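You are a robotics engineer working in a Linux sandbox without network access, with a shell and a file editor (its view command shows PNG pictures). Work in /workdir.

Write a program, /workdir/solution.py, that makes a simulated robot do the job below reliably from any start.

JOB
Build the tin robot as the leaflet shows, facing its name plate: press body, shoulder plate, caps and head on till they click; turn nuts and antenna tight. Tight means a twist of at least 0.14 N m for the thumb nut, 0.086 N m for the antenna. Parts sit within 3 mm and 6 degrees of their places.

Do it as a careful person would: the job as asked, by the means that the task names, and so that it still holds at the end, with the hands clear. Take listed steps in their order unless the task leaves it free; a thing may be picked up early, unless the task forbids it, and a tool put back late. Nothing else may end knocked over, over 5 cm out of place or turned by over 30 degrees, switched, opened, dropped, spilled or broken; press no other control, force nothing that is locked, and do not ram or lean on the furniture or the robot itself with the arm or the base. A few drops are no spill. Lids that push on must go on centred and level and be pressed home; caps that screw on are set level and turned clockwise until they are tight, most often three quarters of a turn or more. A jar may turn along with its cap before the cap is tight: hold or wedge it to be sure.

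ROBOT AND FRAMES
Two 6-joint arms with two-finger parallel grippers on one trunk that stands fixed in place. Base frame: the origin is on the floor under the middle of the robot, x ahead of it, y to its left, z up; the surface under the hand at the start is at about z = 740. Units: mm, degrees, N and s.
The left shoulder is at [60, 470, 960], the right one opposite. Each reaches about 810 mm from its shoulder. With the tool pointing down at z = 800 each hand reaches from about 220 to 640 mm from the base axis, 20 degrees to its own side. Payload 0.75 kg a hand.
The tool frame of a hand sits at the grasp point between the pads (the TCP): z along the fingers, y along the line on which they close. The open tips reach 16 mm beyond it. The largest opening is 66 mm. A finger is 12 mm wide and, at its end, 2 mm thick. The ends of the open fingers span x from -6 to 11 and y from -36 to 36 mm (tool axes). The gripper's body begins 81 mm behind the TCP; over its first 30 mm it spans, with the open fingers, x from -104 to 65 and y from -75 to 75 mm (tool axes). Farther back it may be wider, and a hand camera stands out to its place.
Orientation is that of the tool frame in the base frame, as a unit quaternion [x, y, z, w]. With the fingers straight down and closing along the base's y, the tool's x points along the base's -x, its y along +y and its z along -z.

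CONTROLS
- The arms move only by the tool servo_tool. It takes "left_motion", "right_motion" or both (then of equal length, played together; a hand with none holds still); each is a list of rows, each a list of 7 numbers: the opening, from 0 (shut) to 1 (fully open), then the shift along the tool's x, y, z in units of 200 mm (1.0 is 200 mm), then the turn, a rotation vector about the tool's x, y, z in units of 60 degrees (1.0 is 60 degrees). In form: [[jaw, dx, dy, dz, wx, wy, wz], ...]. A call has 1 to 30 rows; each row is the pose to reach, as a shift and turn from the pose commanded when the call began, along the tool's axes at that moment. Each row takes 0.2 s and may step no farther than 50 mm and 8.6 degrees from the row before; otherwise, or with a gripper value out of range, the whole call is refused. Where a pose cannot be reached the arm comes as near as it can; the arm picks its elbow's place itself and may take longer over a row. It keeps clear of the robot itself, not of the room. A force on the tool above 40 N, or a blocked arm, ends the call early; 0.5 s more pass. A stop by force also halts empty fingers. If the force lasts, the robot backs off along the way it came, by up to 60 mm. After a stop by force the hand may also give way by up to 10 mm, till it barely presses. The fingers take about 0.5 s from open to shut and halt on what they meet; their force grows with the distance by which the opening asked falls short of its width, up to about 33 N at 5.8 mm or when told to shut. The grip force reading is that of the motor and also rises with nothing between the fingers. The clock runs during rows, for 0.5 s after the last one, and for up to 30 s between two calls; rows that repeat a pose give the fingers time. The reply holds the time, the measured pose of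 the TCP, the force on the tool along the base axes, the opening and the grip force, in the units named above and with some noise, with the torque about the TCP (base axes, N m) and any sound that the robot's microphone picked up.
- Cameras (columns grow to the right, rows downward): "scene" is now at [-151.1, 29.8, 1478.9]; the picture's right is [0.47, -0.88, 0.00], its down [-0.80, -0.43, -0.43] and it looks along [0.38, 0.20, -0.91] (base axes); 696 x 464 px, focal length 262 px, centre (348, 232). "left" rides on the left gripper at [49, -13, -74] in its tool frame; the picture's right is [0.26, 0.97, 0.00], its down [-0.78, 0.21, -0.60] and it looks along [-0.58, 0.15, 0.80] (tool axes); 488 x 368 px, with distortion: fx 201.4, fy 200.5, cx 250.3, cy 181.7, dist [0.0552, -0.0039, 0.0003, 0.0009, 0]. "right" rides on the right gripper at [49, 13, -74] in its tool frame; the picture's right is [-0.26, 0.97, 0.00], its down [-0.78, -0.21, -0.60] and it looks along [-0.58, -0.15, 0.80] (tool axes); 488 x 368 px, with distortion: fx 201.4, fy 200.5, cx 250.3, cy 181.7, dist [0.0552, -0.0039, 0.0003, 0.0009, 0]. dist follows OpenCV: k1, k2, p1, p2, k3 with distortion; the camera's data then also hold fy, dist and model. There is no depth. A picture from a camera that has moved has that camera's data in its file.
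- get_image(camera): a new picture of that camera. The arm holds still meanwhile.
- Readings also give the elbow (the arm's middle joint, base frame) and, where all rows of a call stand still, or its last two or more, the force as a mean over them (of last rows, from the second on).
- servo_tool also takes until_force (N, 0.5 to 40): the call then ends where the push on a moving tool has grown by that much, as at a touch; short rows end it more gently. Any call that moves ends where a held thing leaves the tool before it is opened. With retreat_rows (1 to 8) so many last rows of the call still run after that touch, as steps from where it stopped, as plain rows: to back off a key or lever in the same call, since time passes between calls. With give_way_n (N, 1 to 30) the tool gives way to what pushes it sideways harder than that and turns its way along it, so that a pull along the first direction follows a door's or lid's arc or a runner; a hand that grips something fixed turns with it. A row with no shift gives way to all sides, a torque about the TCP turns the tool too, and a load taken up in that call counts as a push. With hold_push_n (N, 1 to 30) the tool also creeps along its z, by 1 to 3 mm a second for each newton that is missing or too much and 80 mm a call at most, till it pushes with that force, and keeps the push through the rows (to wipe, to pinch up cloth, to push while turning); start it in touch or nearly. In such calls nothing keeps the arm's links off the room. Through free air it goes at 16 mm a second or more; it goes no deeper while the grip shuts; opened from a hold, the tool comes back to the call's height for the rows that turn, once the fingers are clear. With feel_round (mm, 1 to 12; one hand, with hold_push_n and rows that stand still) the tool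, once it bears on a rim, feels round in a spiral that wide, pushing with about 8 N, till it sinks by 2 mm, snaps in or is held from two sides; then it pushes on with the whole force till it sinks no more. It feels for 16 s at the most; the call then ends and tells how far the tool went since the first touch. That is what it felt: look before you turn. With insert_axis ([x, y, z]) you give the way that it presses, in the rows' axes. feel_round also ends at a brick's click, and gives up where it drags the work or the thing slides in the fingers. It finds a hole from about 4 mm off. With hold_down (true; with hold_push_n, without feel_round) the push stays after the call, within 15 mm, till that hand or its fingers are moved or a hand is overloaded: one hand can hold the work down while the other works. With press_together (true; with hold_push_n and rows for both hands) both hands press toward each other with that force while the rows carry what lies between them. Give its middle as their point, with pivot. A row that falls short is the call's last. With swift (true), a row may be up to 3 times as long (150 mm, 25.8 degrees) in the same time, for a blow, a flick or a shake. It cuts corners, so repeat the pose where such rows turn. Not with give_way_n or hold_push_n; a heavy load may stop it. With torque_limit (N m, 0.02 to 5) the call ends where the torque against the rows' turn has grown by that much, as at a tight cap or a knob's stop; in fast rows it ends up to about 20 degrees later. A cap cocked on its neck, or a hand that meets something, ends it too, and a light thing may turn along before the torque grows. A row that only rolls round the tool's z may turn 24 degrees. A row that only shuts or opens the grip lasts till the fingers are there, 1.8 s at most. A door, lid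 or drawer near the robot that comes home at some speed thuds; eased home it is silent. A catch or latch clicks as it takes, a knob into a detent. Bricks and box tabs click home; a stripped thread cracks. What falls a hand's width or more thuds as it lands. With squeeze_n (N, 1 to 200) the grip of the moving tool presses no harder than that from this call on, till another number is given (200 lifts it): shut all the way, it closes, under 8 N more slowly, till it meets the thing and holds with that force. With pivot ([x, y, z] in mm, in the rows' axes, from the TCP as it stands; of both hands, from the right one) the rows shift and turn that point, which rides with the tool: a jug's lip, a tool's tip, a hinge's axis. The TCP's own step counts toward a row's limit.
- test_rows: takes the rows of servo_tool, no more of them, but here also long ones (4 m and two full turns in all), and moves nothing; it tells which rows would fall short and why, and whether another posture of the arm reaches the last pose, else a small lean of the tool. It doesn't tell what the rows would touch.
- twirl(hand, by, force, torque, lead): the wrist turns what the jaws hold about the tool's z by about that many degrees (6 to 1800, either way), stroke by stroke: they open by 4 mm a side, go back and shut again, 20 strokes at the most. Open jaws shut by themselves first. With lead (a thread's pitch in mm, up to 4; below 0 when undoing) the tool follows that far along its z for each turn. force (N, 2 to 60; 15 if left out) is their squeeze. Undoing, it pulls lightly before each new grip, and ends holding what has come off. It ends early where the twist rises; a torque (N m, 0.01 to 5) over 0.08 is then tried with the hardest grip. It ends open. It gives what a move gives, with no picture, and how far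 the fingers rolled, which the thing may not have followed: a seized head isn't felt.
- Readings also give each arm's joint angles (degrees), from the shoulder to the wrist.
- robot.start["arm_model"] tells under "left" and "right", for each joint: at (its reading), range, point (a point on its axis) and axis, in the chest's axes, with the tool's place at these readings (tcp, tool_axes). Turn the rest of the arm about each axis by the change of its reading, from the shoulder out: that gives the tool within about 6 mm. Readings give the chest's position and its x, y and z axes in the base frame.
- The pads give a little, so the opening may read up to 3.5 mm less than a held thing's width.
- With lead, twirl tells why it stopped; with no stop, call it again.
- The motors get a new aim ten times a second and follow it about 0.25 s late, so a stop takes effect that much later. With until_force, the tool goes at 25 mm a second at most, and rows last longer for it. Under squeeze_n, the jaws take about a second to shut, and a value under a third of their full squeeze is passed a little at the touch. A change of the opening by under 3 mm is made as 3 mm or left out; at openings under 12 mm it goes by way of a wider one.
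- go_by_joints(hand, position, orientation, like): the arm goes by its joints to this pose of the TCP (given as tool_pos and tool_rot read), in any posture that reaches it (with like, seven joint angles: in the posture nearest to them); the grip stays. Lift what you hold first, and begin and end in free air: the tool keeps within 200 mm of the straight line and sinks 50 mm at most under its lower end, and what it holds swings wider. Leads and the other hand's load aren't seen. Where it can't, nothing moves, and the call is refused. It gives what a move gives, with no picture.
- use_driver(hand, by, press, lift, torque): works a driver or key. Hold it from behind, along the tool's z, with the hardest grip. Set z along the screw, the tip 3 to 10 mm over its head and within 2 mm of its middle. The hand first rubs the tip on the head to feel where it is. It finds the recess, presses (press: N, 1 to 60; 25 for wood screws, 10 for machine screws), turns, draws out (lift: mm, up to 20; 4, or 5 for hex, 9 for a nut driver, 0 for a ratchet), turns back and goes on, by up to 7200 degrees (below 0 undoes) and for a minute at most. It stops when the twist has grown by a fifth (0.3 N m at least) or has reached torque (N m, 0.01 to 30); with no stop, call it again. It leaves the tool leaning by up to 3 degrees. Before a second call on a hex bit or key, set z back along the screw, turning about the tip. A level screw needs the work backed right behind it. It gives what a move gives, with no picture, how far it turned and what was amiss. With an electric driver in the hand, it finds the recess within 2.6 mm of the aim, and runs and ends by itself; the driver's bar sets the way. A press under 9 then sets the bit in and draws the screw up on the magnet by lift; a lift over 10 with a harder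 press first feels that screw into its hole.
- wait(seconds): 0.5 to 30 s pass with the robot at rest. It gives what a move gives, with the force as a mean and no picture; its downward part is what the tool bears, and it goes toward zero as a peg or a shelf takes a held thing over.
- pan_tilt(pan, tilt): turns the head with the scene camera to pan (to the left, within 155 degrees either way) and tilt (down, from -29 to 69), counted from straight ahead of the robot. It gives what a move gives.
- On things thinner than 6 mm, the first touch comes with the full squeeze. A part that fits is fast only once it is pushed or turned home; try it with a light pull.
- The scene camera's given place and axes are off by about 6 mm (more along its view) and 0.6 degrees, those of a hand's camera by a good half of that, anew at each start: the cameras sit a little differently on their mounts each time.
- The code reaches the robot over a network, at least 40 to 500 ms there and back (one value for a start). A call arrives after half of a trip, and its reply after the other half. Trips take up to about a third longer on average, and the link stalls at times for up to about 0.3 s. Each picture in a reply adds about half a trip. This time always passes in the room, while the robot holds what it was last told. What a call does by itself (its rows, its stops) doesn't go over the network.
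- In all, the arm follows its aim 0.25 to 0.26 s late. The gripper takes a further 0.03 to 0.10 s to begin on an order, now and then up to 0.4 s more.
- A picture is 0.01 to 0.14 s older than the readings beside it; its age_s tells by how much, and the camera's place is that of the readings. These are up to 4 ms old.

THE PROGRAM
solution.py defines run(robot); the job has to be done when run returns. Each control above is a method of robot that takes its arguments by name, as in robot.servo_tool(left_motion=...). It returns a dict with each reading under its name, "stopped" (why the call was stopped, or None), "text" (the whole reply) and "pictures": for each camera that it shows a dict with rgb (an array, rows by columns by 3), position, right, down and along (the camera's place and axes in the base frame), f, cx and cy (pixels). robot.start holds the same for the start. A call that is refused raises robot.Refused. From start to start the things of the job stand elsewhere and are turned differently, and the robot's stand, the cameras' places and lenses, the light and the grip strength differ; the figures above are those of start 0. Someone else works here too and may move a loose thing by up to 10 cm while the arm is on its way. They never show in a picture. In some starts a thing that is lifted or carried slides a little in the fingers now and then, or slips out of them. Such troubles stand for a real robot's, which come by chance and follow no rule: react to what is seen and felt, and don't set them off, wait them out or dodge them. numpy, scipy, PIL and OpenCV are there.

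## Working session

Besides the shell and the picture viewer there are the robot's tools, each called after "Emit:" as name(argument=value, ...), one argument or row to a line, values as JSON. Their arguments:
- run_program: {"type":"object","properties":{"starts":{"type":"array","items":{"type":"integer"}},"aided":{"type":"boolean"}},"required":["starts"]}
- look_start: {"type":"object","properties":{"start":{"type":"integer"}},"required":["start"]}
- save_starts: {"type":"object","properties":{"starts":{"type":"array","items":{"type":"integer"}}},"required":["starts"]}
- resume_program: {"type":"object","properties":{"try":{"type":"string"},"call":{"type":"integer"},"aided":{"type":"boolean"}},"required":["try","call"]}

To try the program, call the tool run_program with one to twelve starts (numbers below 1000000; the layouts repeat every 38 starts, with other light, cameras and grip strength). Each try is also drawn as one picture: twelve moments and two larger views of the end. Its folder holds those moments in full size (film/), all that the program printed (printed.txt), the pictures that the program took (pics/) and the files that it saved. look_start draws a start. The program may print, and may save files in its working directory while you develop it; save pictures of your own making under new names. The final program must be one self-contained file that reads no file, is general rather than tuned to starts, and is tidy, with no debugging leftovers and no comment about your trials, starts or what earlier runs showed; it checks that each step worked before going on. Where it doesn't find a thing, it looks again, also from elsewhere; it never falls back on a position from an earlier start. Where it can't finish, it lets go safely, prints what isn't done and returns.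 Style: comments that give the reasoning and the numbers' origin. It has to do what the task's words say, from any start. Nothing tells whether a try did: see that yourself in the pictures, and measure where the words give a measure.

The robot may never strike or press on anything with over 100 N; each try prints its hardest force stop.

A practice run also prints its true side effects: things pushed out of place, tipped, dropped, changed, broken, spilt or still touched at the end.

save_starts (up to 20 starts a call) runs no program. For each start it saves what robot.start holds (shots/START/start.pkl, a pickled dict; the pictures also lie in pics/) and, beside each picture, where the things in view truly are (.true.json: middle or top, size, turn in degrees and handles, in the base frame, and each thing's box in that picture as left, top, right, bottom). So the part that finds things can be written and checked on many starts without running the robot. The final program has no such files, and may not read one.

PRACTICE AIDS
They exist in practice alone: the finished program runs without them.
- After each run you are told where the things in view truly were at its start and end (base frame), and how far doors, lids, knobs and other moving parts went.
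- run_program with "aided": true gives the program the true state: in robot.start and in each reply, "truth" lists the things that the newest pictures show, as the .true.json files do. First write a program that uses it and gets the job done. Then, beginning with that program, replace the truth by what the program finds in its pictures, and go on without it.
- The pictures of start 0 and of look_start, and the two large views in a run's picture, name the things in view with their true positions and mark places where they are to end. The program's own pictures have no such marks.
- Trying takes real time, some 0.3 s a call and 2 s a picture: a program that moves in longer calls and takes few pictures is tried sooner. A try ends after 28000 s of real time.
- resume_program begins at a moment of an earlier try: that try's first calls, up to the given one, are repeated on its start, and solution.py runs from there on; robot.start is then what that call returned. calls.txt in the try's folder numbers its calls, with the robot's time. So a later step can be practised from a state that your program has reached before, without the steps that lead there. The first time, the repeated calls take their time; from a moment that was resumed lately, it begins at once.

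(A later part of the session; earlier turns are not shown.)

```bash
cd /workdir && cat src/e_arm.py src/j_job.py
```

```text
# ---------------------------------------------------------------------------
# Moving an arm. Targets are true poses of the tool; the commands lead them by
# the joints' sag and friction.
# ---------------------------------------------------------------------------

class Trouble(Exception):
    """A step did not go as meant; the message says what was seen or felt."""


def floats(values):
    return np.asarray(values, float).tolist()


def finger_balls():
    """Balls (x, y, z, radius) that fill the finger on the tool's +y side, with its pad at y = 0."""
    balls = []
    for z in (15.2, 12, 8, 3, -4, -13, -24, -37, -52, -70):
        t = min((16.2 - z) / 71.2, 1)
        inner, outer = 6.8 * t, 1.8 + 29.2 * t
        r = (outer - inner) / 2
        balls += [(x, inner + r, z, r) for x in np.linspace(-1.3 - 24.7 * t + r, 8.6 + 16 * t - r, 3)]
    return np.array(balls)


FINGER_BALLS = finger_balls()
# The rail, the large camera, the small camera and the motors, each about 5 mm over size.
PALM_BALLS = np.array([(x, y, -99, 24) for x in (-16, 16) for y in (-55, -28, 0, 28, 55)]
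                      + [(-80, 0, -112, 36), (-48, 0, -128, 30), (52, -11, -84, 20), (52, 11, -84, 20),
                         (0, 0, -138, 42), (0, 0, -178, 42)], float)


def moved(T, balls):
    return np.c_[apply(T, balls[:, :3]), balls[:, 3]]


class Arm:
    ROW_SHIFT, ROW_TURN = 48.0, 8.2     # Just under what servo_tool allows a row.
    FULL, GIRTH = 66.0, 45.0            # The largest opening, and the radius of the arm's links.
    # Degrees that each joint gives for 1 N m, from the torque that is read against the joints' lag.
    GIVE = np.array([0.17, 0.135, 0.14, 0.7, 0.7, 4.0])

    def __init__(self, robot, side, belief):
        self.robot, self.side, self.belief = robot, side, belief
        self.linkage = Linkage(robot.start, side)
        self.tool = belief.add(TrueTool(self.linkage), TrueTool.SPREAD)
        self.take(robot.start)
        self.picture = Picture(robot.start['pictures'][side])
        self.told_mount = inv(self.linkage.tool(self.q)) @ self.picture.read
        self.mount = belief.add(Guess(self.told_mount), [2.5, 2.5, 4, 0.3, 0.3, 0.3])
        self.first_axes, self.offset_sums = self.read[:3, :3], np.c_[0.25 * np.eye(3), np.zeros(3)]
        self.jaw, self.held, self.other = self.FULL, None, None
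        self.bias, self.clicked, self.calls, self.stops = np.zeros(6), False, 0, 0
        self.lose_aim()

    @property
    def q(self):
        return self.tool.q

    @property
    def T(self):
        return self.tool.link()[0]

    def refine(self, q, read):
        """The joints are read to 0.1 degree, nearly 1 mm at the hand; the tool's pose tells them ten times finer."""
        T, slopes = self.linkage.slopes(q)
        q = q + np.linalg.solve(slopes.T @ slopes + 0.1 * np.eye(6), slopes.T @ to_step(inv(T) @ read))
        if self.q is not None:
            keep = np.r_[np.ones(18), np.full(6, math.exp(-np.abs(q - self.q).sum() / 150 - 0.002))]
            self.tool.value = self.tool.value * keep
            self.belief.loosen(self.tool, TrueTool.SPREAD * np.sqrt(1 - keep ** 2), keep)
        self.tool.q = q

    def take(self, reply):
        """Takes over the readings of a reply."""
        own = {key[len(self.side) + 1:]: value for key, value in reply.items() if key.startswith(self.side + '_')}
        self.read = pose(own['tool_pos'], Rotation.from_quat(own['tool_rot']).as_matrix())
        self.refine(np.delete(own['joint angles'], 2), self.read)
        self.opening, self.grip_force = own['opening'], own['gripper_force']
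        self.force = np.array(own.get('mean force', own['contact_force']), float)
        self.twist = -self.T[:3, 2] @ own['ft_torque']      # Positive where something resists a clockwise roll.

    def call(self, control, **arguments):
        try:
            reply = getattr(self.robot, control)(**arguments)
        except self.robot.Refused as refusal:
            raise Trouble('%s was refused: %s' % (control, refusal))
        self.take(reply)
        self.other.take(reply)
        self.listen(reply)
        self.stopped = reply['stopped'] or next((key for key in reply if 'out of reach' in key), None)

    def listen(self, reply):
        sounds = reply['text'].partition('heard')[2]
        if 'snap' in sounds or 'click' in sounds:
            self.clicked = self.other.clicked = True

    def shoot(self):
        """Takes a picture. The arm may have crept on since the last reply, which the camera's given place tells.

        That place and the tool's reading differ by a steady offset of about 1 mm along the base's axes. The mount
        hides it in the hand's first attitude; in others it shows, and is worked out by least squares."""
        reply = self.robot.get_image(camera=self.side)
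        self.listen(reply)
        self.picture = Picture(reply['pictures'][self.side], self.picture.table_tint)
        told = self.picture.read @ inv(self.told_mount)
        shown = np.eye(3) - told[:3, :3] @ self.first_axes.T
        self.offset_sums += shown.T @ np.c_[shown, (told - self.read)[:3, 3]]
        offset = np.linalg.solve(self.offset_sums[:, :3], self.offset_sums[:, 3])
        self.refine(self.q, shift(*-shown @ offset) @ told)
        return self.picture

    def balls(self, q=None, opening=None):
        """Balls that fill the arm; those of the fingers come first."""
        q = self.q if q is None else q
        T, _, points = self.linkage.frames(q + self.tool.value[:6])
        finger = FINGER_BALLS + [0, (self.opening if opening is None else opening) / 2, 0, 0]
        links = np.r_[np.linspace(points[3], points[2], 7), np.linspace(points[2], points[1], 5)[1:3]]
        return np.r_[moved(self.tool.at(q)[0], np.r_[finger, finger * [1, -1, 1, 1], PALM_BALLS]),
                     np.c_[links, np.full(len(links), self.GIRTH)]]

    def posture(self, T, near=None, spare=4.0):
        """The readings for a true pose, or None. The wrist stays bent one way, clear of its dead point,
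        and the elbow keeps 16 degrees of bend; `spare` degrees are left to the joints' limits."""
        found = [q for q in self.tool.readings(T, spare) if q[4] > 4 + 2 * spare and abs(q[3]) < 110
                 and q[2] - self.linkage.kink > 8 + 2 * spare]
        return found[0] if found and (near is None or np.abs(found[0] - near).max() < 60) else None

    def line(self, poses, step, near):
        """Readings along straight lines through true poses, `step` mm apart."""
        path = [near]
        for A, B in zip([poses[0]] + poses, poses):
            span = to_step(inv(A) @ B)
            n = math.ceil(max(np.linalg.norm(span[:3]) / step, np.linalg.norm(span[3:]) / min(6, 1 + step / 3), 1))
            for k in range(1, n + 1):
                path.append(self.posture(blend(A, B, k / n), path[-1], 0.5))
                if path[-1] is None:
                    raise Trouble('a straight move is out of reach of the %s arm' % self.side)
        return path[1:]

    def command(self, q, lean):
        """The command that brings the joints to rest at q, when they come from the sides that `lean` tells."""
        sag, drag = self.linkage.sag_and_drag(q)
        return q - sag + lean * drag - self.bias

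    def lose_aim(self):
        """After a call that set its own course, the command is taken to be where the arm would rest."""
        self.lean, self.sure = np.zeros(6), False
        self.aim = self.command(self.q, self.lean)

    def regain_aim(self):
        """Rows count from the last command, which a move by the joints makes known again. In free air only."""
        T = self.linkage.tool(self.aim)
        self.call('go_by_joints', hand=self.side, position=floats(T[:3, 3]), like=floats(np.insert(self.aim, 2, 0)),
                  orientation=floats(Rotation.from_matrix(T[:3, :3]).as_quat()))
        self.sure, self.calls = not self.stopped, 0

    def split(self, aims):
        """Puts in as many commands as it takes to keep each step within the limits of a row."""
        out, last = [], self.aim
        for aim in aims:
            n = 1
            while True:
                between = np.linspace(last, aim, n + 1)
                poses = [self.linkage.tool(q) for q in between]
                steps = np.array([to_step(inv(A) @ B) for A, B in zip(poses, poses[1:])])
                excess = max(np.linalg.norm(steps[:, :3], axis=1).max() / self.ROW_SHIFT,
                             np.linalg.norm(steps[:, 3:], axis=1).max() / self.ROW_TURN)
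                if excess <= 1:
                    break
                n = max(n + 1, int(n * excess))
            out += list(between[1:])
            last = aim
        return out

    def play(self, aims, jaw=None, **options):
        """Sends rows through these commands, with the opening in mm. Any early end is a Trouble."""
        self.jaw = self.jaw if jaw is None else min(jaw, self.FULL)
        aims = self.split(aims)
        while aims:
            start = inv(self.linkage.tool(self.aim))
            steps = np.array([to_step(start @ self.linkage.tool(aim)) for aim in aims[:30]])
            # A rotation vector wraps round at 180 degrees, so a call ends before that.
            steps = steps[np.logical_and.accumulate(np.linalg.norm(steps[:, 3:], axis=1) < 170)]
            rows = np.c_[np.full(len(steps), self.jaw / self.FULL), steps / np.repeat([200, 60], 3)]
            self.call('servo_tool', **{self.side + '_motion': floats(rows)}, **options)
            self.aim, aims, self.calls = aims[len(rows) - 1], aims[len(rows):], self.calls + 1
            if self.stopped:
                self.lose_aim()
                self.stops += 1
                raise Trouble('the %s arm was stopped: %s' % (self.side, self.stopped))

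    def lead(self, path, last):
        """The commands that draw the joints along a path of readings; a joint that hardly moves keeps its lean."""
        aims = []
        for q in path:
            moving = np.abs(q - last) > 0.15
            self.lean, last = np.where(moving, np.sign(q - last), self.lean), np.where(moving, q, last)
            aims.append(self.command(q, self.lean))
        return aims

    def glide(self, *poses, step=20.0, jaw=None):
        """Moves along straight lines."""
        self.play(self.lead(self.line([self.T, *poses], step, self.q)[1:], self.q), jaw)

    def land(self, start, end, step, jaw=None, free=True):
        """Moves from `start` to `end` so that it arrives within a millimetre.

        A joint stops anywhere within its band of friction, unless it is drawn there from a known side.
        So every joint is first wound back beyond that band. A landing in free air also teaches the bias."""
        path = self.line([start, end], step, self.q)
        travel = path[-1] - path[0]
        self.lean = np.where(np.abs(travel) > [0.5, 0.1, 0.1, 0.5, 0.5, 0.5], np.sign(travel), [1, 1, 1, 1, 0, 1])
        back = self.command(path[0], -self.lean) - self.lean * np.maximum(0.3 - 0.3 * np.abs(travel), 0)
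        self.play([back, back] + [self.command(q, self.lean) for q in path[1:]], jaw)
        if free and self.sure:
            self.bias += 0.3 * np.clip(self.q - path[-1], -0.4, 0.4)

    def bend(self, force):
        """What to add to the command for the tool to push with this force (N, base axes) and in no other way."""
        T, axes, points = self.linkage.frames(self.q)
        return self.GIVE * (np.cross(axes, T[:3, 3] - points) @ force) / 1000

    def grip(self, jaw, **options):
        self.play([self.aim], jaw, **options)

    def roll(self, by, rate, **options):
        """Turns the wrist alone, clockwise by so many degrees, `rate` to a row. Returns whether it was stopped."""
        count = max(math.ceil(abs(by) / rate), 1)
        rows = [[self.jaw / self.FULL, 0, 0, 0, 0, 0, float(by * k / count / 60)] for k in range(1, count + 1)]
        self.call('servo_tool', **{self.side + '_motion': rows}, **options)
        self.aim = self.aim + [0, 0, 0, 0, 0, by * self.linkage.sign]
        if self.stopped:
            self.lose_aim()
        return bool(self.stopped)


# ---------------------------------------------------------------------------
# The job: the leaflet's steps in turn, each tried again from a fresh look when it fails.
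# ---------------------------------------------------------------------------

class Job(Builder):
    TRIES = 9

    def choose(self, step):
        """The nearest loose part for the step, after a look at the table."""
        kin = [part for part in self.kit if part.kind == step.kind and not part.built]
        self.take_stock([])
        if not any(part in self.parts for part in kin):
            self.take_stock([part.root for part in kin])
        if not any(part in self.parts for part in kin):
            # What fell may be propped up against something, in a way that no draft explains.
            for point in sorted(self.puzzles, key=lambda point: np.linalg.norm(point - kin[0].root.whence))[:2]:
                self.shove(point, min(kin[0].shape.radius, 40))
            raise Trouble('the %s was not found' % step.kind)
        return min((part for part in kin if part in self.parts), key=lambda part: np.linalg.norm(part.centre - self.left.linkage.shoulder))

    def set_up(self):
        self.take_stock(self.kit)
        if not self.built('stand').guess:
            raise Trouble('the stand was not found')
        self.prepare_site()
        note_stage(self, 'set up')

    def carry_out(self, step):
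        """Takes up the step where the last attempt left it."""
        arm, viewers = self.left, []
        if step.begun:
            self.check_stand()
        step.begun = True
        if not (step.part and step.part.built):
            if not arm.held:
                step.part = self.choose(step)
                self.fetch(step.part, self.final_grasps(step))
                arm.clicked = False
                note_stage(self, 'held ' + step.kind)
            viewers = self.put_on(step)
            if step.finish == 'press':
                self.press(step, self.tool_at(step, 0, self.lead))
            if step.finish == 'screw':
                self.seat(step, [0.3, 0.3, 1, 0.3, 0.3, 1], step.stop)
            else:
                self.leave(step)
        elif step.finish == 'screw':
            if not (self.hover(step) and self.locate(step, [arm])):
                self.look_for(step)
                if not self.hover(step):
                    raise Trouble('the left hand can not get at the %s again' % step.kind)
            self.take_hold(step)
        if step.finish == 'press' and not arm.clicked:
            viewers = []
            self.push_home(step)
        if step.finish == 'screw':
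            self.screw(step)
        elif not self.verify(step, viewers):
            self.look_for(step)
        self.park(self.right)
        step.done = True
        note_stage(self, 'done ' + step.kind)

    def look_for(self, step):
        """The part is not seen in its place. If it isn't on the table either, the light has hidden it."""
        part = step.part
        part.built = False
        self.lose(part)
        self.take_stock([part])
        if part.guess:
            raise Trouble('the %s has fallen off' % part.kind)
        print('The %s is not clearly seen in its place, but it is nowhere else.' % part.kind)
        self.seat(step, [0.7, 0.7, 1.5, 0.7, 0.7, 2.5])

    def straighten(self):
        """Tightening the antenna swings the head round in its neck; the arms have as much play."""
        for step in reversed(self.steps):
            if step.kind in SWINGING:
                self.belief.loosen(step.part.guess, [0.7, 0.7, 0.7, 1, 1, 3])
                self.verify(step, [])

    def back_off(self, arm):
        """Draws an empty hand out from between things, along its fingers if it can."""
        if arm.jaw < arm.opening + 2:
            arm.grip(arm.opening + 12)
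        if self.gaps(arm, arm.balls(), self.obstacles()).min() < 15:
            for T in (arm.T @ shift(0, 0, -35), raised(arm.T, 35)):
                if arm.posture(T, arm.q, 0.5) is not None:
                    arm.glide(T, step=10)
                    break

    def recover(self, thorough):
        """Brings both hands into free air, empty. What came from the rack can't stand, so it is kept at first."""
        step = next((step for step in self.steps if not step.done), None)
        for arm in self.arms:
            part, feeding = arm.held, False
            if part and step and part is step.part and self.built('stand').guess:
                distance, error = self.whereabouts(step)
                feeding = distance < step.gates[0] + self.HOVER + 3 and np.linalg.norm(error[:3]) < 15
            if part and self.empty(arm):
                # What left the fingers over its pins has most likely slid down them; that is checked later.
                if feeding:
                    self.seat(step, [0.7, 0.7, 1.5, 0.7, 0.7, 2.5], step.stop * (step.finish == 'screw'))
                else:
                    self.lose(part)
            elif part and arm.stops > 1:
                # A load that keeps the arm from moving has caught on something.
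                self.lose(part)
            if not arm.held:
                self.back_off(arm)
            elif feeding:
                self.draw_out(step)
        for arm in self.arms:
            if arm.held and (thorough or arm.held.kind not in RACKED):
                self.put_away(arm)

    def check_stand(self):
        """A mishap may have shifted the stand, so an empty hand's camera measures it anew."""
        stand = self.built('stand')
        if not stand.guess:
            self.take_stock([stand])
        if not stand.guess:
            raise Trouble('the stand was not found')
        for arm in self.arms:
            q = None if arm.held else self.viewpoint(arm, stand.centre, (0, 25, -25, 50, -50), (25, 12, 40))
            if q is not None:
                self.park(arm.other)
                self.travel(arm, q, Arm.FULL)
                self.belief.loosen(stand.guess, [3, 3, 0, 0, 0, 3])
                self.sight(arm, stand, 24)
                return

    def attempt(self, action, *arguments):
        for tries in range(self.TRIES):
            try:
                if tries:
                    self.recover(tries > 1)
                return action(*arguments)
            except (Trouble, ArithmeticError, LookupError, StopIteration, ValueError) as trouble:
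                print('Trouble: %s.' % trouble)
                note_error(trouble)
                note_stage(self, 'TROUBLE %s' % trouble)
        raise Trouble('it failed %d times over' % self.TRIES)

    def finish(self):
        self.recover(True)
        for arm in self.arms:
            self.park(arm)

    def run(self):
        try:
            self.attempt(self.set_up)
            for step in self.steps:
                if not step.done:
                    self.attempt(self.carry_out, step)
            self.attempt(self.straighten)
            print('The robot is built.')
        except Trouble as trouble:
            left = [step.kind for step in self.steps if not step.done] or ['the squaring of the head']
            print('Giving up, as %s. Not done: %s.' % (trouble, ', '.join(left)))
        try:
            self.attempt(self.finish)
        except Trouble:
            print('The hands could not be taken clear.')


def run(robot):
    Job(robot).run()
```

```bash
cd /workdir && cat src/f_scene.py
```

```text
# ---------------------------------------------------------------------------
# What the program knows of the table, and how the arms move over it.
# ---------------------------------------------------------------------------

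def downward(point, yaw=0.0, pitch=0.0):
    """A tool pointing down with its camera behind it as it faces `yaw`; `pitch` swings the fingers ahead."""
    return shift(*point) @ turn(Z, yaw) @ turn(Y, 180 - pitch)


def raised(T, height):
    return shift(0, 0, height) @ T


class Part:
    """A thing on the table, in a hand or in its place; its chain leads from the base frame to it."""

    def __init__(self, kind):
        self.kind, self.shape = kind, SHAPES[kind]
        self.guess, self.links = None, []       # It has no guess while it is missing.
        self.host = None                        # The part or arm that it rides on.
        self.built = kind == 'stand'
        self.ups = RESTS[kind][:1]              # Which of its directions may be upward.
        self.doubted = False                    # Whether its place rests on one picture alone.
        self.whence = np.zeros(3)               # Where it was before it was lost.
        self.misses = 0                         # How often in a row a hand has gone for it in vain.

    @property
    def chain(self):
        host = self.host
        return ([] if host is None else [host.tool] if isinstance(host, Arm) else host.chain) + self.links

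    @property
    def root(self):
        return self.host.root if isinstance(self.host, Part) else self

    @property
    def T(self):
        return follow(self.chain)[0]

    @property
    def centre(self):
        return apply(self.T, self.shape.centre)


class Scene:
    def __init__(self, robot):
        self.robot, self.belief = robot, Belief()
        self.left, self.right = self.arms = [Arm(robot, side, self.belief) for side in ('left', 'right')]
        self.left.other, self.right.other = self.right, self.left
        self.fixtures = [(np.eye(4), DECK)]     # The poses and shapes of what is only in the way.
        self.table = None                       # The outline of the table's top, as far as it was seen.
        self.kit = [Part(kind) for kind in SHAPES for _ in range(2 if kind in TWINS else 1)]
        for part in self.kit:
            if part.kind in RACKED:
                self.put(part, self.first('rack'), shift(*RACKED[part.kind]), [1, 0.5, 0.5, 2, 1, 1])
        for arm in self.arms:
            self.place_camera(arm)

    @property
    def parts(self):
        """The parts whose places are known."""
        return [part for part in self.kit if part.root.guess]

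    def first(self, kind):
        return next(part for part in self.kit if part.kind == kind)

    def put(self, part, host, T, spread, about=None):
        """Gives the part a new guess: T in the frame of its host, which is a part, an arm or None for the table.

        The spread counts along the host's axes, and its turns are about the part's middle or the point `about`."""
        self.forget(part)
        middle = shift(*(apply(T, part.shape.centre) if about is None else about))
        part.guess = self.belief.add(Guess(middle), spread)
        part.host, part.links = host, [part.guess, inv(middle) @ T]
        if host in self.arms:
            host.held = part

    def lay(self, part, T, slack=3.0, spin=4.0):
        self.put(part, None, T, [slack, slack, 0.15, 0.1, 0.1, spin])
        part.ups = [T[2, :3]]

    def forget(self, part):
        self.belief.drop(part.guess)
        if part.host in self.arms:
            part.host.held = None
        part.guess, part.links, part.host = None, [], None

    def lose(self, part):
        """A part that fell or was struck may lie any way up."""
        part.whence = part.centre if part.guess else part.whence
        self.forget(part)
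        part.ups = RESTS[part.kind]

    # Looking.

    def fingers(self, viewer, arm, weight=0.0):
        chain = [Back(viewer.mount)] + ([] if arm is viewer else [Back(viewer.tool), arm.tool])
        return [Sighting(viewer.picture, FINGERS[s], chain + [shift(0, s * arm.opening / 2, 0)], weight) for s in BOTH]

    def place_camera(self, arm):
        """The fingers show where the hand's camera truly sits. Their long edges are easily taken for
        one another, so the fit is begun from all over the mount's scatter, and the best one is kept."""
        start, fingers, fits = self.belief.save(), self.fingers(arm, arm, 1.0), []
        for offset in product((-4, 0, 4), (-4, 0, 4), (-9, -3, 3, 9)):
            for reaches in ((14, 8, 4), (8, 4, 2)):
                self.belief.restore(start)
                arm.mount.move([*offset, 0, 0, 0])
                self.belief.fit(fingers, reaches)
                offset = arm.mount.away_from(arm.told_mount)[:3]
            fits.append((sum(finger.support for finger in fingers), self.belief.save()))
        self.belief.restore(max(fits, key=lambda fit: fit[0])[1])
        note('camera', arm.side, arm.mount.away_from(arm.told_mount), np.sort([fit[0] / 2 for fit in fits])[::-4])

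    def sightings(self, viewer, wanted):
        """The wanted parts as the viewer's last picture should show them, followed by all that may hide them."""
        eye = [Back(viewer.mount), Back(viewer.tool)]
        found = [Sighting(viewer.picture, part.shape, eye + part.chain) for part in wanted]
        found += [Sighting(viewer.picture, part.shape, eye + part.chain, 0.0) for part in self.parts if part not in wanted]
        found += [Sighting(viewer.picture, PALM, eye + [viewer.other.tool], 0.0), Sighting(viewer.picture, DECK, eye, 0.0)]
        return found + self.fingers(viewer, viewer) + self.fingers(viewer, viewer.other)

    def snap(self, viewer, parts, reach):
        """Shifts the guesses so that the parts cover the right colours, up to `reach` pixels away."""
        sightings = self.sightings(viewer, parts)
        offset, _ = best_shift(sightings, reach)
        first = sightings[0]
        chain = first.chain + [shift(*first.shape.centre)]
        T, cov = follow(chain)[0], self.belief.cov
        ray = viewer.picture.rays(viewer.picture.project(T[:3, 3]) + offset)[0]
        self.belief.pin(chain, pose(ray * np.linalg.norm(T[:3, 3]), T), [1.5, 1.5, 1.5, 99, 99, 99])
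        self.belief.cov = cov

    def fit(self, viewers, parts, reaches=(6, 3, 2), search=0):
        """Fits the parts to the viewers' last pictures. Returns the share of each part's edges that was found.

        A part that isn't found must not bend the calibration, so the fit is then made again without it.
        Of what is built, some 75 % of the edges are found if it is in its place, and 10 % if it has moved."""
        for again in (False, True):
            saved = self.belief.save()
            if search:
                self.snap(viewers[0], parts, search)
            views = [self.sightings(viewer, parts) for viewer in viewers]
            self.belief.fit([s for view in views for s in view], reaches)
            if again or not search or self.belief.jump(saved) < 6:
                break
            # So wide a jump rather means that things on the table are not where they were thought to be.
            note('  jump', self.belief.jump(saved), [part.kind for part in parts])
            self.belief.restore(saved)
            for root in {part.root for part in parts if part.root.host is None}:
                self.belief.loosen(root.guess, [10, 10, 0, 0, 0, 5])
        seen = {part: sum(view[k].seen for view in views) for k, part in enumerate(parts)}
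        found = {part: sum(view[k].seen * view[k].support for view in views) / max(seen[part], 8)
                 for k, part in enumerate(parts)}
        for part in parts:
            # The side of a leg that lies mirrors the table, which hides a quarter of its edges.
            found[part] /= 0.75 if part.kind == 'leg' and abs(part.T[2, 2]) < 0.5 else 1
        note_fit(self, viewers, views, parts, found, seen, self.belief.jump(saved))
        self.hidden = [part for part in parts if seen[part] < 8]
        built = [(seen[part], found[part]) for part in parts if part.built]
        self.robot_seen = sum(count * share for count, share in built) >= 0.33 * sum(count for count, _ in built)
        good = [part for part in parts if found[part] > FOUND or part in self.hidden]
        if len(good) < len(parts):
            self.belief.restore(saved)
            if good:
                self.belief.fit([s for viewer in viewers for s in self.sightings(viewer, good)], reaches)
        return found

    def look(self, viewers, parts, **how):
        for viewer in viewers:
            viewer.shoot()
        return self.fit(viewers, parts, **how)

    def aimed(self, arm, point, axes, distance, spot=(0, -0.2)):
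        """The tool's pose with these axes that has the point in view just beyond the fingertips."""
        return pose(point - axes[:3, :3] @ apply(arm.mount.value, unit([*spot, 1]) * distance), axes)

    # Keeping clear.

    def obstacles(self, skip=()):
        return [(part.T, part.shape) for part in self.parts
                if part not in skip and not isinstance(part.host, Arm)] + self.fixtures

    def load(self, arm):
        """The balls of what the arm holds, in the tool's axes."""
        return moved(inv(arm.T) @ arm.held.T, arm.held.shape.balls) if arm.held else np.zeros((0, 4))

    def gaps(self, arm, balls, obstacles, others=None):
        """How far each ball is from the table, the obstacles, the arm's own foot and the other arm (up to 30 mm)."""
        P, r = balls[:, :3], balls[:, 3]
        gaps = np.minimum(P[:, 2] - TABLE_Z - r, 30)
        for T, shape in obstacles:
            gaps = np.minimum(gaps, shape.gaps(apply(inv(T), P), r))
        foot = np.linalg.norm(P[:, :2] - arm.linkage.shoulder[:2], axis=1) - r - 110
        gaps = np.minimum(gaps, np.where(r < Arm.GIRTH, np.maximum(foot, P[:, 2] - r - arm.linkage.shoulder[2] - 50), 30))
        if others is None:
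            others = np.r_[arm.other.balls(), moved(arm.other.T, self.load(arm.other))]
        if len(others):
            # The robot refuses moves that bring its arms within some 20 mm of each other.
            gaps = np.minimum(gaps, (cdist(P, others[:, :3]) - others[:, 3]).min(1) - r - 20)
        return gaps

    def free(self, arm, corners, obstacles, margin, ends=(0, -1)):
        """Whether a path of readings keeps the margin clear of everything, or as much as its given ends allow."""
        path = [corners[0]]
        for a, b in zip(corners, corners[1:]):
            path += list(np.linspace(a, b, 2 + int((np.abs(b - a) * [10, 10, 7, 4, 4, 2]).sum() / 14))[1:])
        load, opening = self.load(arm), max(arm.opening, arm.jaw)
        balls = np.array([np.r_[arm.balls(q, opening), moved(arm.tool.at(q)[0], load)] for q in path])
        gaps = self.gaps(arm, balls.reshape(-1, 4), obstacles).reshape(len(path), -1)
        wanted = np.full(gaps.shape, margin)
        for end in ends:
            away = np.linalg.norm(balls[..., :3] - balls[end, :, :3], axis=2)
            wanted = np.minimum(wanted, gaps[end].min() - 1.5 + 0.12 * away)
        return (gaps >= wanted).all()

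    def exits(self, arm, q, height, obstacles, margin):
        """Yields free ways from q up to a height: straight up, toward the shoulder or out to a side."""
        T = arm.tool.at(q)[0]
        inward = heading(arm.linkage.shoulder - T[:3, 3])
        for angle, length in ((0, 0), (0, 50), (90, 60), (-90, 60), (180, 60), (0, 120), (60, 130), (-60, 130), (0, 220)):
            aside = shift(*(turn(Z, inward + angle)[:3, 0] * length))
            low, top = (arm.posture(aside @ raised(T, max(z - T[2, 3], 0)), q, 1.0) for z in (0, height))
            for way in ([q, top], [q, low, top]):
                if all(p is not None for p in way) and self.free(arm, way, obstacles, margin, [0]):
                    yield way
                    break

    def route(self, arm, goal):
        """The lowest free path: a part that slips has the least way to fall."""
        obstacles = self.obstacles()
        for margin in (15.0, 7.0):
            if self.free(arm, [arm.q, goal], obstacles, margin):
                return [goal]
            for height in (815, 860, 910, 970, 1040, 1120):
                ups, downs = (list(islice(self.exits(arm, q, height, obstacles, margin), 3)) for q in (arm.q, goal))
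                for up, down in product(ups, downs):
                    if self.free(arm, [up[-1], down[-1]], obstacles, margin):
                        return up[1:] + down[::-1]
        return None

    def travel(self, arm, goal, jaw=None):
        """Takes the arm through free air to these readings; the other arm makes way if need be."""
        if goal is None:
            raise Trouble('a place is out of reach of the %s arm' % arm.side)
        # Each call counts from the one before, so the command drifts: by a millimetre in ten calls.
        if not arm.sure or arm.calls > 10 and not arm.held:
            arm.regain_aim()
        corners = self.route(arm, goal)
        if corners is None and not self.parked(arm.other) and not arm.other.held:
            self.park(arm.other)
            corners = self.route(arm, goal)
        if corners is None:
            raise Trouble('no free way was found for the %s arm' % arm.side)
        aims, last = [], arm.q
        for q in corners:
            if np.abs(q - last).max() > 0.2 or q is goal:
                # The arm follows 0.25 s late; a repeated row keeps it from cutting the corner.
                aims += arm.lead([q], last) * (1 if q is goal else 2)
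                last = q
        arm.play(aims, jaw)

    def rest_posture(self, arm):
        """High up and on the arm's own side, with the wrist rolled as it is."""
        inward = -np.sign(arm.linkage.shoulder[1])
        return np.array([arm.linkage.sign * inward * 10, -12, 100, 0, 85, arm.q[5]])

    def parked(self, arm):
        return np.abs(arm.q - self.rest_posture(arm)).max() < 4

    def park(self, arm):
        if not self.parked(arm):
            goal = self.rest_posture(arm)
            if self.route(arm, goal) is None:
                raise Trouble('the %s arm has no free way out' % arm.side)
            self.travel(arm, goal)

    def watch(self, viewer, point, subjects, worker_postures=()):
        """Brings the viewer's camera to where it sees the most of the subjects from the side, clear of the other arm."""
        worker, obstacles = viewer.other, self.obstacles()
        others = np.concatenate([worker.balls(q) for q in [worker.q, *worker_postures]]
                                + [moved(worker.T, self.load(worker))])
        facing = heading(point - viewer.linkage.shoulder)
        sightings = [s for s in self.sightings(viewer, subjects) if s.chain[1:2] and isinstance(s.chain[1], Back)]
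        places = [follow(s.chain[2:])[0] for s in sightings]
        own, options = self.fingers(viewer, viewer), []
        for yaw in facing + np.arange(-75, 76, 15):
            for pitch in (45, 30, 15, 60):
                for distance in (190, 215, 240, 280):
                    T = self.aimed(viewer, point, downward(point, yaw, pitch), distance)
                    q = viewer.posture(T)
                    if q is None or self.gaps(viewer, viewer.balls(q), obstacles, others).min() < 12:
                        continue
                    for s, place in zip(sightings, places):
                        s.chain = [inv(T @ viewer.mount.value) @ place]
                    lay_out(sightings + own, 5)
                    merit = np.sqrt([s.weights.sum() for s in sightings[:len(subjects)]]).prod() ** (1 / len(subjects))
                    options.append((merit * (1 - np.abs(q - viewer.q).sum() / 3000), q))
                    break
        for _, q in sorted(options, key=lambda option: -option[0])[:4]:
            if self.route(viewer, q) is not None:
                self.travel(viewer, q, Arm.FULL)
                return True
        return False
```

```bash
cd /workdir && cat src/i_build.py | head -330
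```

```text
# ---------------------------------------------------------------------------
# Building: the left hand puts each part on while the right hand's camera watches from the side.
# ---------------------------------------------------------------------------

class Step:
    """One part's place in its host's frame. It goes in along `way`; `gates` are the distances
    from its place at which a hole has to meet a pin."""

    def __init__(self, kind, host, seat, gates, finish=None, stop=0.0, torque=0.0, way=-Z):
        self.kind, self.host, self.seat, self.gates = kind, host, shift(*seat), gates
        self.finish, self.stop, self.way, self.torque = finish, stop, way, torque
        # A wide part that is blocked at one end swings in the fingers, and so lets the hand sink some way too.
        self.deep = 3.3 if kind in ('body', 'shoulder') else 2.3
        self.part, self.spin, self.begun, self.done = None, 0, False, False


# The leaflet's order. The places follow from the parts' sizes: each rests on the one before.
STEPS = (
    [('foot', 'stand', (s * 22, -5.6, 15.5), (84.5, 73, 8.5)) for s in BOTH]
    + [('leg', 'stand', (s * 22, 6, 31.5), (68.5, 57)) for s in BOTH]
    + [('hip', 'stand', (0, 6, 77.5), (22.5, 11))]
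    + [('nut', 'stand', (s * 22, 6, 88.5), (11.5,), 'screw', 6.2, 0.14) for s in BOTH]
    + [('body', 'hip', (0, 0, 5), (6.5,), 'press', 1),
       ('motor', 'body', (0, 3.8, 29), (43, 16.4)),
       ('key', 'body', (58, 3.8, 47.3), (36.7, 14.7), None, 0, 0, -X),
       ('panel', 'body', (0, -21.6, 30), (42, 35), None, 19),
       ('shoulder', 'body', (0, 0, 65.8), (6.2,), 'press')]
    + [('arm', 'shoulder', (s * 52, 0, 11.8), (23.6, 15.8)) for s in BOTH]
    + [('cap', 'shoulder', (s * 52, 0, 27.6), (7.8,), 'press') for s in BOTH]
    + [('ring', 'shoulder', (0, 0, 11.8), (21, 9.3)),
       ('head', 'shoulder', (0, 0, 22.8), (10,), 'press'),
       ('crown', 'head', (0, 0, 37.6), (17.6,)),
       ('antenna', 'head', (0, 0, 47.8), (7.4,), 'screw', 4, 0.086)])
# Where the fingertips can push on a part that has to click, and their opening there.
PUSHES = {'body': ((0, 2.6, 29), 0), 'shoulder': ((0, 0, 11.8), 30), 'cap': ((0, 0, 15.8), 0), 'head': ((0, 0, 37), 18)}


class Swollen:
    """A shape with 10 mm to spare round it."""

    def __init__(self, shape):
        self.shape = shape

    def gaps(self, points, radii):
        return self.shape.gaps(points, radii + 10)


class Builder(Handler):
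    HOVER = 7.0     # A part is lined up this far before its first gate.
    SWEEP = 93.0    # Half the stand's diagonal, with 12 mm to spare.

    def __init__(self, robot):
        super().__init__(robot)
        self.steps = [Step(*step) for step in STEPS]

    def built(self, kind):
        return next(part for part in self.kit if part.kind == kind and part.built)

    def corridor(self, start, end):
        """The room that the stand sweeps, turning as it may."""
        sweep = Shape(rod(2 * self.SWEEP, 0, 100, BLACK))
        return [(shift(*point, TABLE_Z), sweep) for point in np.linspace(start, end, 2 + int(np.linalg.norm(end - start) / 40))]

    def within(self, part, shapes):
        balls = moved(part.T, part.shape.balls)
        return any(shape.gaps(apply(inv(T), balls[:, :3]), balls[:, 3]).min() < 0 for T, shape in shapes)

    def rack_gap(self, *corners):
        """How near the stand comes to the rack on ways through these points; sliding swings its corners by a third as far."""
        stand, rack = self.built('stand'), self.first('rack')
        corners = np.broadcast_arrays(stand.T[:2, 3], *corners)
        way = np.concatenate([np.linspace(a, b, 12) for a, b in zip(corners, corners[1:])])
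        if not rack.guess:
            return np.full(way.shape[1], 99.0)
        slid = np.linalg.norm(np.diff(way, axis=0, prepend=way[:1]), axis=2).cumsum(0)
        edge = apply(rack.T, list(product(np.linspace(-75, 75, 9), (-22, 22), [0])))[:, :2]
        seen = np.abs((edge - way[:, :, None]) @ stand.T[:2, :2])
        square = np.linalg.norm(np.maximum(seen - stand.shape.high[:2], 0), axis=3).min(2)
        return np.maximum(square - slid / 3, np.linalg.norm(seen, axis=3).min(2) - self.SWEEP)[1:].min(0)

    def choose_site(self):
        """Where to build, and where to slide the stand next; the rack has to stay, so the way may lead round it.

        Twirling needs an upright hand, which reaches 560 mm at the antenna's height."""
        here = self.built('stand').T[:2, 3]
        grid = np.stack(np.meshgrid(np.arange(280, 600, 10.0), np.arange(-50, 350, 10.0)), -1).reshape(-1, 2)
        grid = np.r_[[here], grid[self.beyond_table(grid) < -90]]
        left, right = (np.linalg.norm(grid - arm.linkage.shoulder[:2], axis=1) for arm in self.arms)
        length = np.linalg.norm(grid - here, axis=1)
        costs = (0.02 * np.maximum(left - 460, 0) + 0.02 * np.maximum(right - 780, 0) + 0.003 * length + (length > 0)
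                 + 100 * ((left > 515) | (left < 340) | (right > 860)) + 2 * (self.rack_gap(grid) < 5) * (length > 0))
        # The key goes in from 115 mm to the side, where the hand must still be able to lean either way.
        key = np.linalg.norm(grid + 115 * self.built('stand').T[:2, 0] - self.left.linkage.shoulder[:2], axis=1)
        costs += 0.04 * np.maximum(key - 515, 0)
        # The right hand passes its parts over at the table's front edge, midway between the arms: that has to stay free.
        front = -self.table[np.argmin(self.table[:, 0]), 2] / self.table[:, 0].min()
        costs += 0.06 * np.maximum(220 - np.linalg.norm(grid - [max(front + 60, 300), 0], axis=1), 0)
        way = np.linspace(np.broadcast_to(here, grid.shape), grid, 12)
        for part in self.parts:
            if part.host is None and not part.built:
                gaps = cdist(way.reshape(-1, 2), apply(part.T, part.shape.balls[:, :3])[:, :2]).min(1).reshape(12, -1)
                if part.kind == 'rack':
                    costs += 2 * ramp(gaps[-1], 170, 100) + 30 * ramp(gaps[-1], 110, 80) * (length > 0)
                else:
                    costs += 0.3 * ramp(gaps[-1], 170, 100) + (gaps.min(0) < 100) * (length > 0)
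        hemmed = np.zeros(len(grid))
        for T, shape in self.fixtures:
            P = apply(inv(T), np.c_[grid, np.full(len(grid), TABLE_Z + 10)])
            hemmed += 0.2 * (30 - shape.gaps(P, np.full(len(P), 150.0)))
        site = grid[np.argmin(costs + hemmed)]
        if self.rack_gap([site])[0] > 5:
            return site, site
        costs = (0.003 * (length + np.linalg.norm(grid - site, axis=1)) + 0.1 * np.maximum(15 - self.rack_gap(grid, site), 0)
                 + 0.02 * np.maximum(left - 620, 0) + 0.1 * hemmed + 100 * (length < 40))
        return site, grid[np.argmin(costs)]

    def drag_stand(self, site):
        """The stand outweighs the hand's payload, so it is slid by the foot of its leading rod."""
        arm, stand = self.left, self.built('stand')
        way = np.r_[site - stand.T[:2, 3], 0]
        ahead = max(GRIPS['stand'], key=lambda grip: stand.T[:3, :3] @ grip.centre @ way)

        def aslant(grasp):
            return abs(np.cross(stand.T[:3, :3] @ grasp.across, unit(way))[2])

        others = self.obstacles([stand])
        holds = list(islice(self.holds(arm, stand, stand.T, others, [
            g for g in grasps('stand') if g.grip is ahead and abs(g.tilt) >= 20]), 120))
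        holds.sort(key=lambda hold: hold[0] - 0.8 * min(abs(hold[1].tilt), 30) + 60 * aslant(hold[1]))
        for share, (_, grasp) in product((1, 0.7, 0.4), holds):
            # A pull along the pads makes the rod creep out of them within some 110 mm; a pull across them doesn't.
            pull = way * min(share, 80 / (aslant(grasp) * np.linalg.norm(way) + 1))
            if all(self.room(arm, stand, shift(*(pull * t)) @ stand.T, grasp, others) for t in (1, 0.5)):
                note('drag', pull, grasp.spin, grasp.tilt, aslant(grasp))
                if self.close_on(arm, stand, grasp):
                    start = arm.T
                    arm.glide(shift(*pull) @ start, step=10)
                    self.lay(stand, shift(*((arm.T - start)[:3, 3] * [1, 1, 0])) @ stand.T, 8, 15)
                    arm.grip(grasp.gape)
                    arm.glide(arm.T @ shift(0, 0, -self.BACK), raised(arm.T @ shift(0, 0, -self.BACK), 45))
                    self.travel(arm, self.viewpoint(arm, stand.centre, (0, 25, -25), (0, 12, 25)), Arm.FULL)
                    self.sight(arm, stand, 24)
                return
        raise Trouble('the left hand can not get at the stand')

    def survey_stand(self):
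        """Views of the stand from several sides place it, and teach both arms their true poses near it."""
        stand = self.built('stand')
        for arm in self.arms:
            facing = heading(stand.centre - arm.linkage.shoulder)
            views = [(0, 10, 260), (-70, 0, 210), (70, 0, 210), (0, 0, 170)] if arm is self.left else [(0, 35, 260), (-45, 45, 230), (45, 45, 230)]
            for yaw, pitch, distance in views:
                q = arm.posture(self.aimed(arm, stand.centre, downward(stand.centre, facing + yaw, pitch), distance))
                if q is not None and self.gaps(arm, arm.balls(q), self.obstacles(), ()).min() > 15:
                    self.travel(arm, q, Arm.FULL)
                    self.sight(arm, stand, 24)
            self.park(arm)

    def prepare_site(self):
        stand = self.built('stand')
        for _ in range(9):
            site, stop = self.choose_site()
            note('site', site, stop, stand.T[:2, 3], heading(stand.T[:3, 0]))
            if np.linalg.norm(site - stand.T[:2, 3]) < 25:
                break
            corridor = self.corridor(stand.T[:2, 3], stop) + self.corridor(stop, site)
            for part in self.loose():
                if self.within(part, corridor):
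                    self.fetch(part, self.upright_grasps(part), corridor)
            self.drag_stand(stop)
        self.survey_stand()
        self.clear_shadow()

    def clear_shadow(self):
        """Moves away the parts that no hand could get at once the robot has grown beside them."""
        stand, fixtures = self.built('stand'), self.fixtures
        places, robot = {'stand': stand.T}, []
        for step in self.steps:
            places[step.kind] = places[step.host] @ step.seat
            for part in self.loose():
                if part.kind == step.kind:
                    finals, others = self.upright_grasps(part), self.loose()
                    try:
                        self.fixtures = fixtures + robot
                        shadowed = self.next_move(part, finals, (), others) is None
                    finally:
                        self.fixtures = fixtures
                    if shadowed:
                        note('shadowed', part.kind, part.centre)
                        self.fetch(part, finals, [(stand.T, Shape(rod(300, 0, 250, BLACK)))])
            robot.append((places[step.kind], Swollen(SHAPES[step.kind])))

    def goal(self, step, distance=0.0, spin=0.0):
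        """The pose that the step's part is to have, this far before its place."""
        return self.built(step.host).T @ shift(*(-step.way * distance)) @ step.seat @ turn(Z, spin)

    def stroke(self, step, H, grip, spin, spare):
        """How good it is to put the part on with the tool at H in its frame; None if it can't be done.

        A plan keeps some degrees and millimetres to `spare`, since the part will sit a little otherwise in the hand."""
        arm, way, stop = self.left, [], step.stop + grip.short
        for distance in (step.gates[0] + 20, step.gates[0], (step.gates[0] + stop) / 2, stop):
            way.append(arm.posture(self.goal(step, distance, spin) @ H, way[-1] if way else None, spare))
            if way[-1] is None:
                return None
        balls = np.concatenate([arm.balls(q, grip.width + 6) for q in way])
        gap = self.gaps(arm, balls, self.obstacles([step.part]), ()).min()
        if gap < spare - 4.5:
            return None
        # The other camera sees most when it looks between the fingers; a twirl needs the wrist's roll both ways.
        side = (self.goal(step, 0, spin) @ H)[:3, 0] @ unit((self.goal(step)[:3, 3] - self.right.linkage.shoulder) * [1, 1, 0])
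        return 2 * min(gap, 8) + 8 * abs(side) - abs(way[0][5]) / (6 if step.finish == 'screw' else 20), way[0]

    def best_spin(self, step, H, grip, spare):
        options = [(self.stroke(step, H, grip, spin, spare), spin) for spin in range(0, 360, REPEAT.get(step.kind, 360))]
        return max(((found[0], spin) for found, spin in options if found), default=(0, None))[1]

    def final_grasps(self, step):
        @cache
        def serves(grip, spin, tilt):
            return self.best_spin(step, Grasp(grip, spin, tilt).H, grip, 3.5) is not None

        steepest = 30 if step.kind in RACKED else 0
        return [g for g in grasps(step.kind) if g.grip.final and abs(g.tilt) <= steepest + 20 * g.grip.flat
                and serves(g.grip, g.spin % REPEAT.get(step.kind, 360), g.tilt)]

    def tool_at(self, step, distance, offset=np.zeros(6)):
        """The tool's pose that holds the part this far before its place, off by a small step in the host's axes."""
        goal = self.goal(step, distance)
        return goal @ from_step(offset) @ turn(Z, step.spin) @ inv(step.part.T) @ self.left.T

    def whereabouts(self, step):
        """How far the part is before its place, and its step from the line that it should go along."""
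        error = to_step(inv(self.goal(step)) @ step.part.T @ turn(Z, -step.spin))
        distance = -error[:3] @ step.way
        error[:3] += distance * step.way
        return distance, error

    def push(self, step):
        return -self.left.force @ self.goal(step)[:3, :3] @ step.way

    def neighbours(self, step):
        """What is measured along with the step's part: its host first."""
        host = self.built(step.host)
        return [host] + [part for part in self.parts if part.built and part is not host and part is not step.part
                         and np.linalg.norm(part.centre - self.goal(step)[:3, 3]) < part.shape.radius + 45]

    def line_up(self, step, viewers, distance):
        """Holds the part still, this far before its place, and measures it and the host with both cameras."""
        arm = self.left
        for _ in range(3):
            self.gauge(viewers, step.part, self.neighbours(step))
            if not self.robot_seen:
                raise Trouble('the stand is not where it was')
            now, error = self.whereabouts(step)
            note('  lined up', now, error, np.sqrt(np.diag(self.belief.doubt([Back(link) for link in self.built(step.host).chain[::-1]] + step.part.chain))))
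            if np.linalg.norm(error[:3]) < 2.5 and np.linalg.norm(error[3:]) < 2 and abs(now - distance) < 4:
                return
            arm.land(self.tool_at(step, distance + 8), self.tool_at(step, distance), 2)

    def peck(self, step, gate, offset):
        """Tries the gate straight on; returns how deep the part went, and where. A blocked part presses with some 9 N."""
        self.left.land(self.tool_at(step, gate + 5, offset), self.tool_at(step, gate - 4.2, offset), 1.6, free=False)
        distance, error = self.whereabouts(step)
        note('  peck depth %.1f push %.1f' % (gate - distance, self.push(step)), error, offset[:3])
        if 0.5 < gate - distance < step.deep:
            # It is on a chamfer or in a tight hole, and gets twice the push.
            self.left.glide(self.tool_at(step, gate - 8, offset), step=2)
            note('  twice depth %.1f push %.1f' % (gate - self.whereabouts(step)[0], self.push(step)))
        return gate - self.whereabouts(step)[0], error[:3]

    def enter(self, step, gate, viewers):
        """Gets the hole onto its pin. A blocked peck makes the spots round it less likely; the next goes to the likeliest.

        The cameras are right to some 0.5 mm, seldom worse than 2 mm, and a landing scatters by 0.6 mm."""
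        across = np.array([axis for axis in np.eye(3) if not axis @ step.way])
        spots = self.lead[:3] + np.array(list(product(np.linspace(-3, 3, 25), repeat=2))) @ across

        def near(points):
            return np.exp(-cdist(points, spots, 'sqeuclidean') / 2 / 0.6 ** 2)

        odds, drift = (1.5 + cdist([self.lead[:3]], spots, 'sqeuclidean')[0]) ** -2.5, np.zeros(3)
        for count in range(1, 25):
            self.lead[:3] = spots[np.argmax(near(spots) @ odds)]
            depth, spot = self.peck(step, gate, self.lead - np.r_[drift, 0, 0, 0])
            if depth > step.deep:
                return
            # A chamfer or a pin may have kept the part from the spot that it was sent to, so both lose some of their odds.
            odds *= (1 - 0.6 * near([spot])[0]) * (1 - 0.3 * near([self.lead[:3]])[0])
            drift = np.clip(drift + 0.3 * np.clip(spot - self.lead[:3], -1.5, 1.5), -1.5, 1.5)
            if count % 6 == 0 or depth > 1.6:
                # The pecks may have shifted the part in the fingers.
                self.left.glide(self.tool_at(step, gate + 4), step=4)
                self.gauge(viewers, step.part, self.neighbours(step))
        raise Trouble('the %s does not go in' % step.kind)

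    def slide(self, step, distance):
        arm = self.left
        arm.glide(self.tool_at(step, distance, self.lead), step=4)
        note('  slid', distance, *self.whereabouts(step), self.push(step))

    def present(self, part):
        """The hand that holds a flat part sees it edge on, so the other camera is shown its face."""
        arm, spot = self.left, self.built('stand').T[:3, 3] + 215 * Z
        facing = heading(spot - self.right.linkage.shoulder)
        postures = [arm.posture(downward(spot, facing + yaw)) for yaw in (-75, -105, 75, 105)]
        self.travel(arm, min((q for q in postures if q is not None), key=lambda q: abs(q[5])))
        if self.watch(self.right, part.centre, [part]):
            self.belief.loosen(part.guess, [1, 0, 2, 0, 3, 0])
            self.gauge([self.right], part, enough=0.8)

    def approach(self, step):
        """Brings the held part before its first gate, and the right camera beside it."""
        arm, part = self.left, step.part
        if part.kind in RACKED and not arm.grasp.grip.flat:
            self.present(part)
        H = inv(part.T) @ arm.T
        spin = self.best_spin(step, H, arm.grasp.grip, 0.5)
        if spin is None:
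            raise Trouble('the %s can not go on as it is held' % part.kind)
        step.spin, gate = spin, step.gates[0]
        self.travel(arm, self.stroke(step, H, arm.grasp.grip, step.spin, 0.5)[1])
        self.gauge([arm], part, self.neighbours(step))
        arm.land(self.tool_at(step, gate + 16), self.tool_at(step, gate + self.HOVER), 2)
        postures = [arm.posture(self.tool_at(step, d), None, 0.5) for d in (gate / 2, step.stop, gate + 25)]
        point = apply(self.goal(step, 0.7 * gate), part.shape.centre * [1, 1, 0])
        watched = self.watch(self.right, point, [part, self.built(step.host)], [q for q in postures if q is not None])
        return [arm] + [self.right] * watched
```

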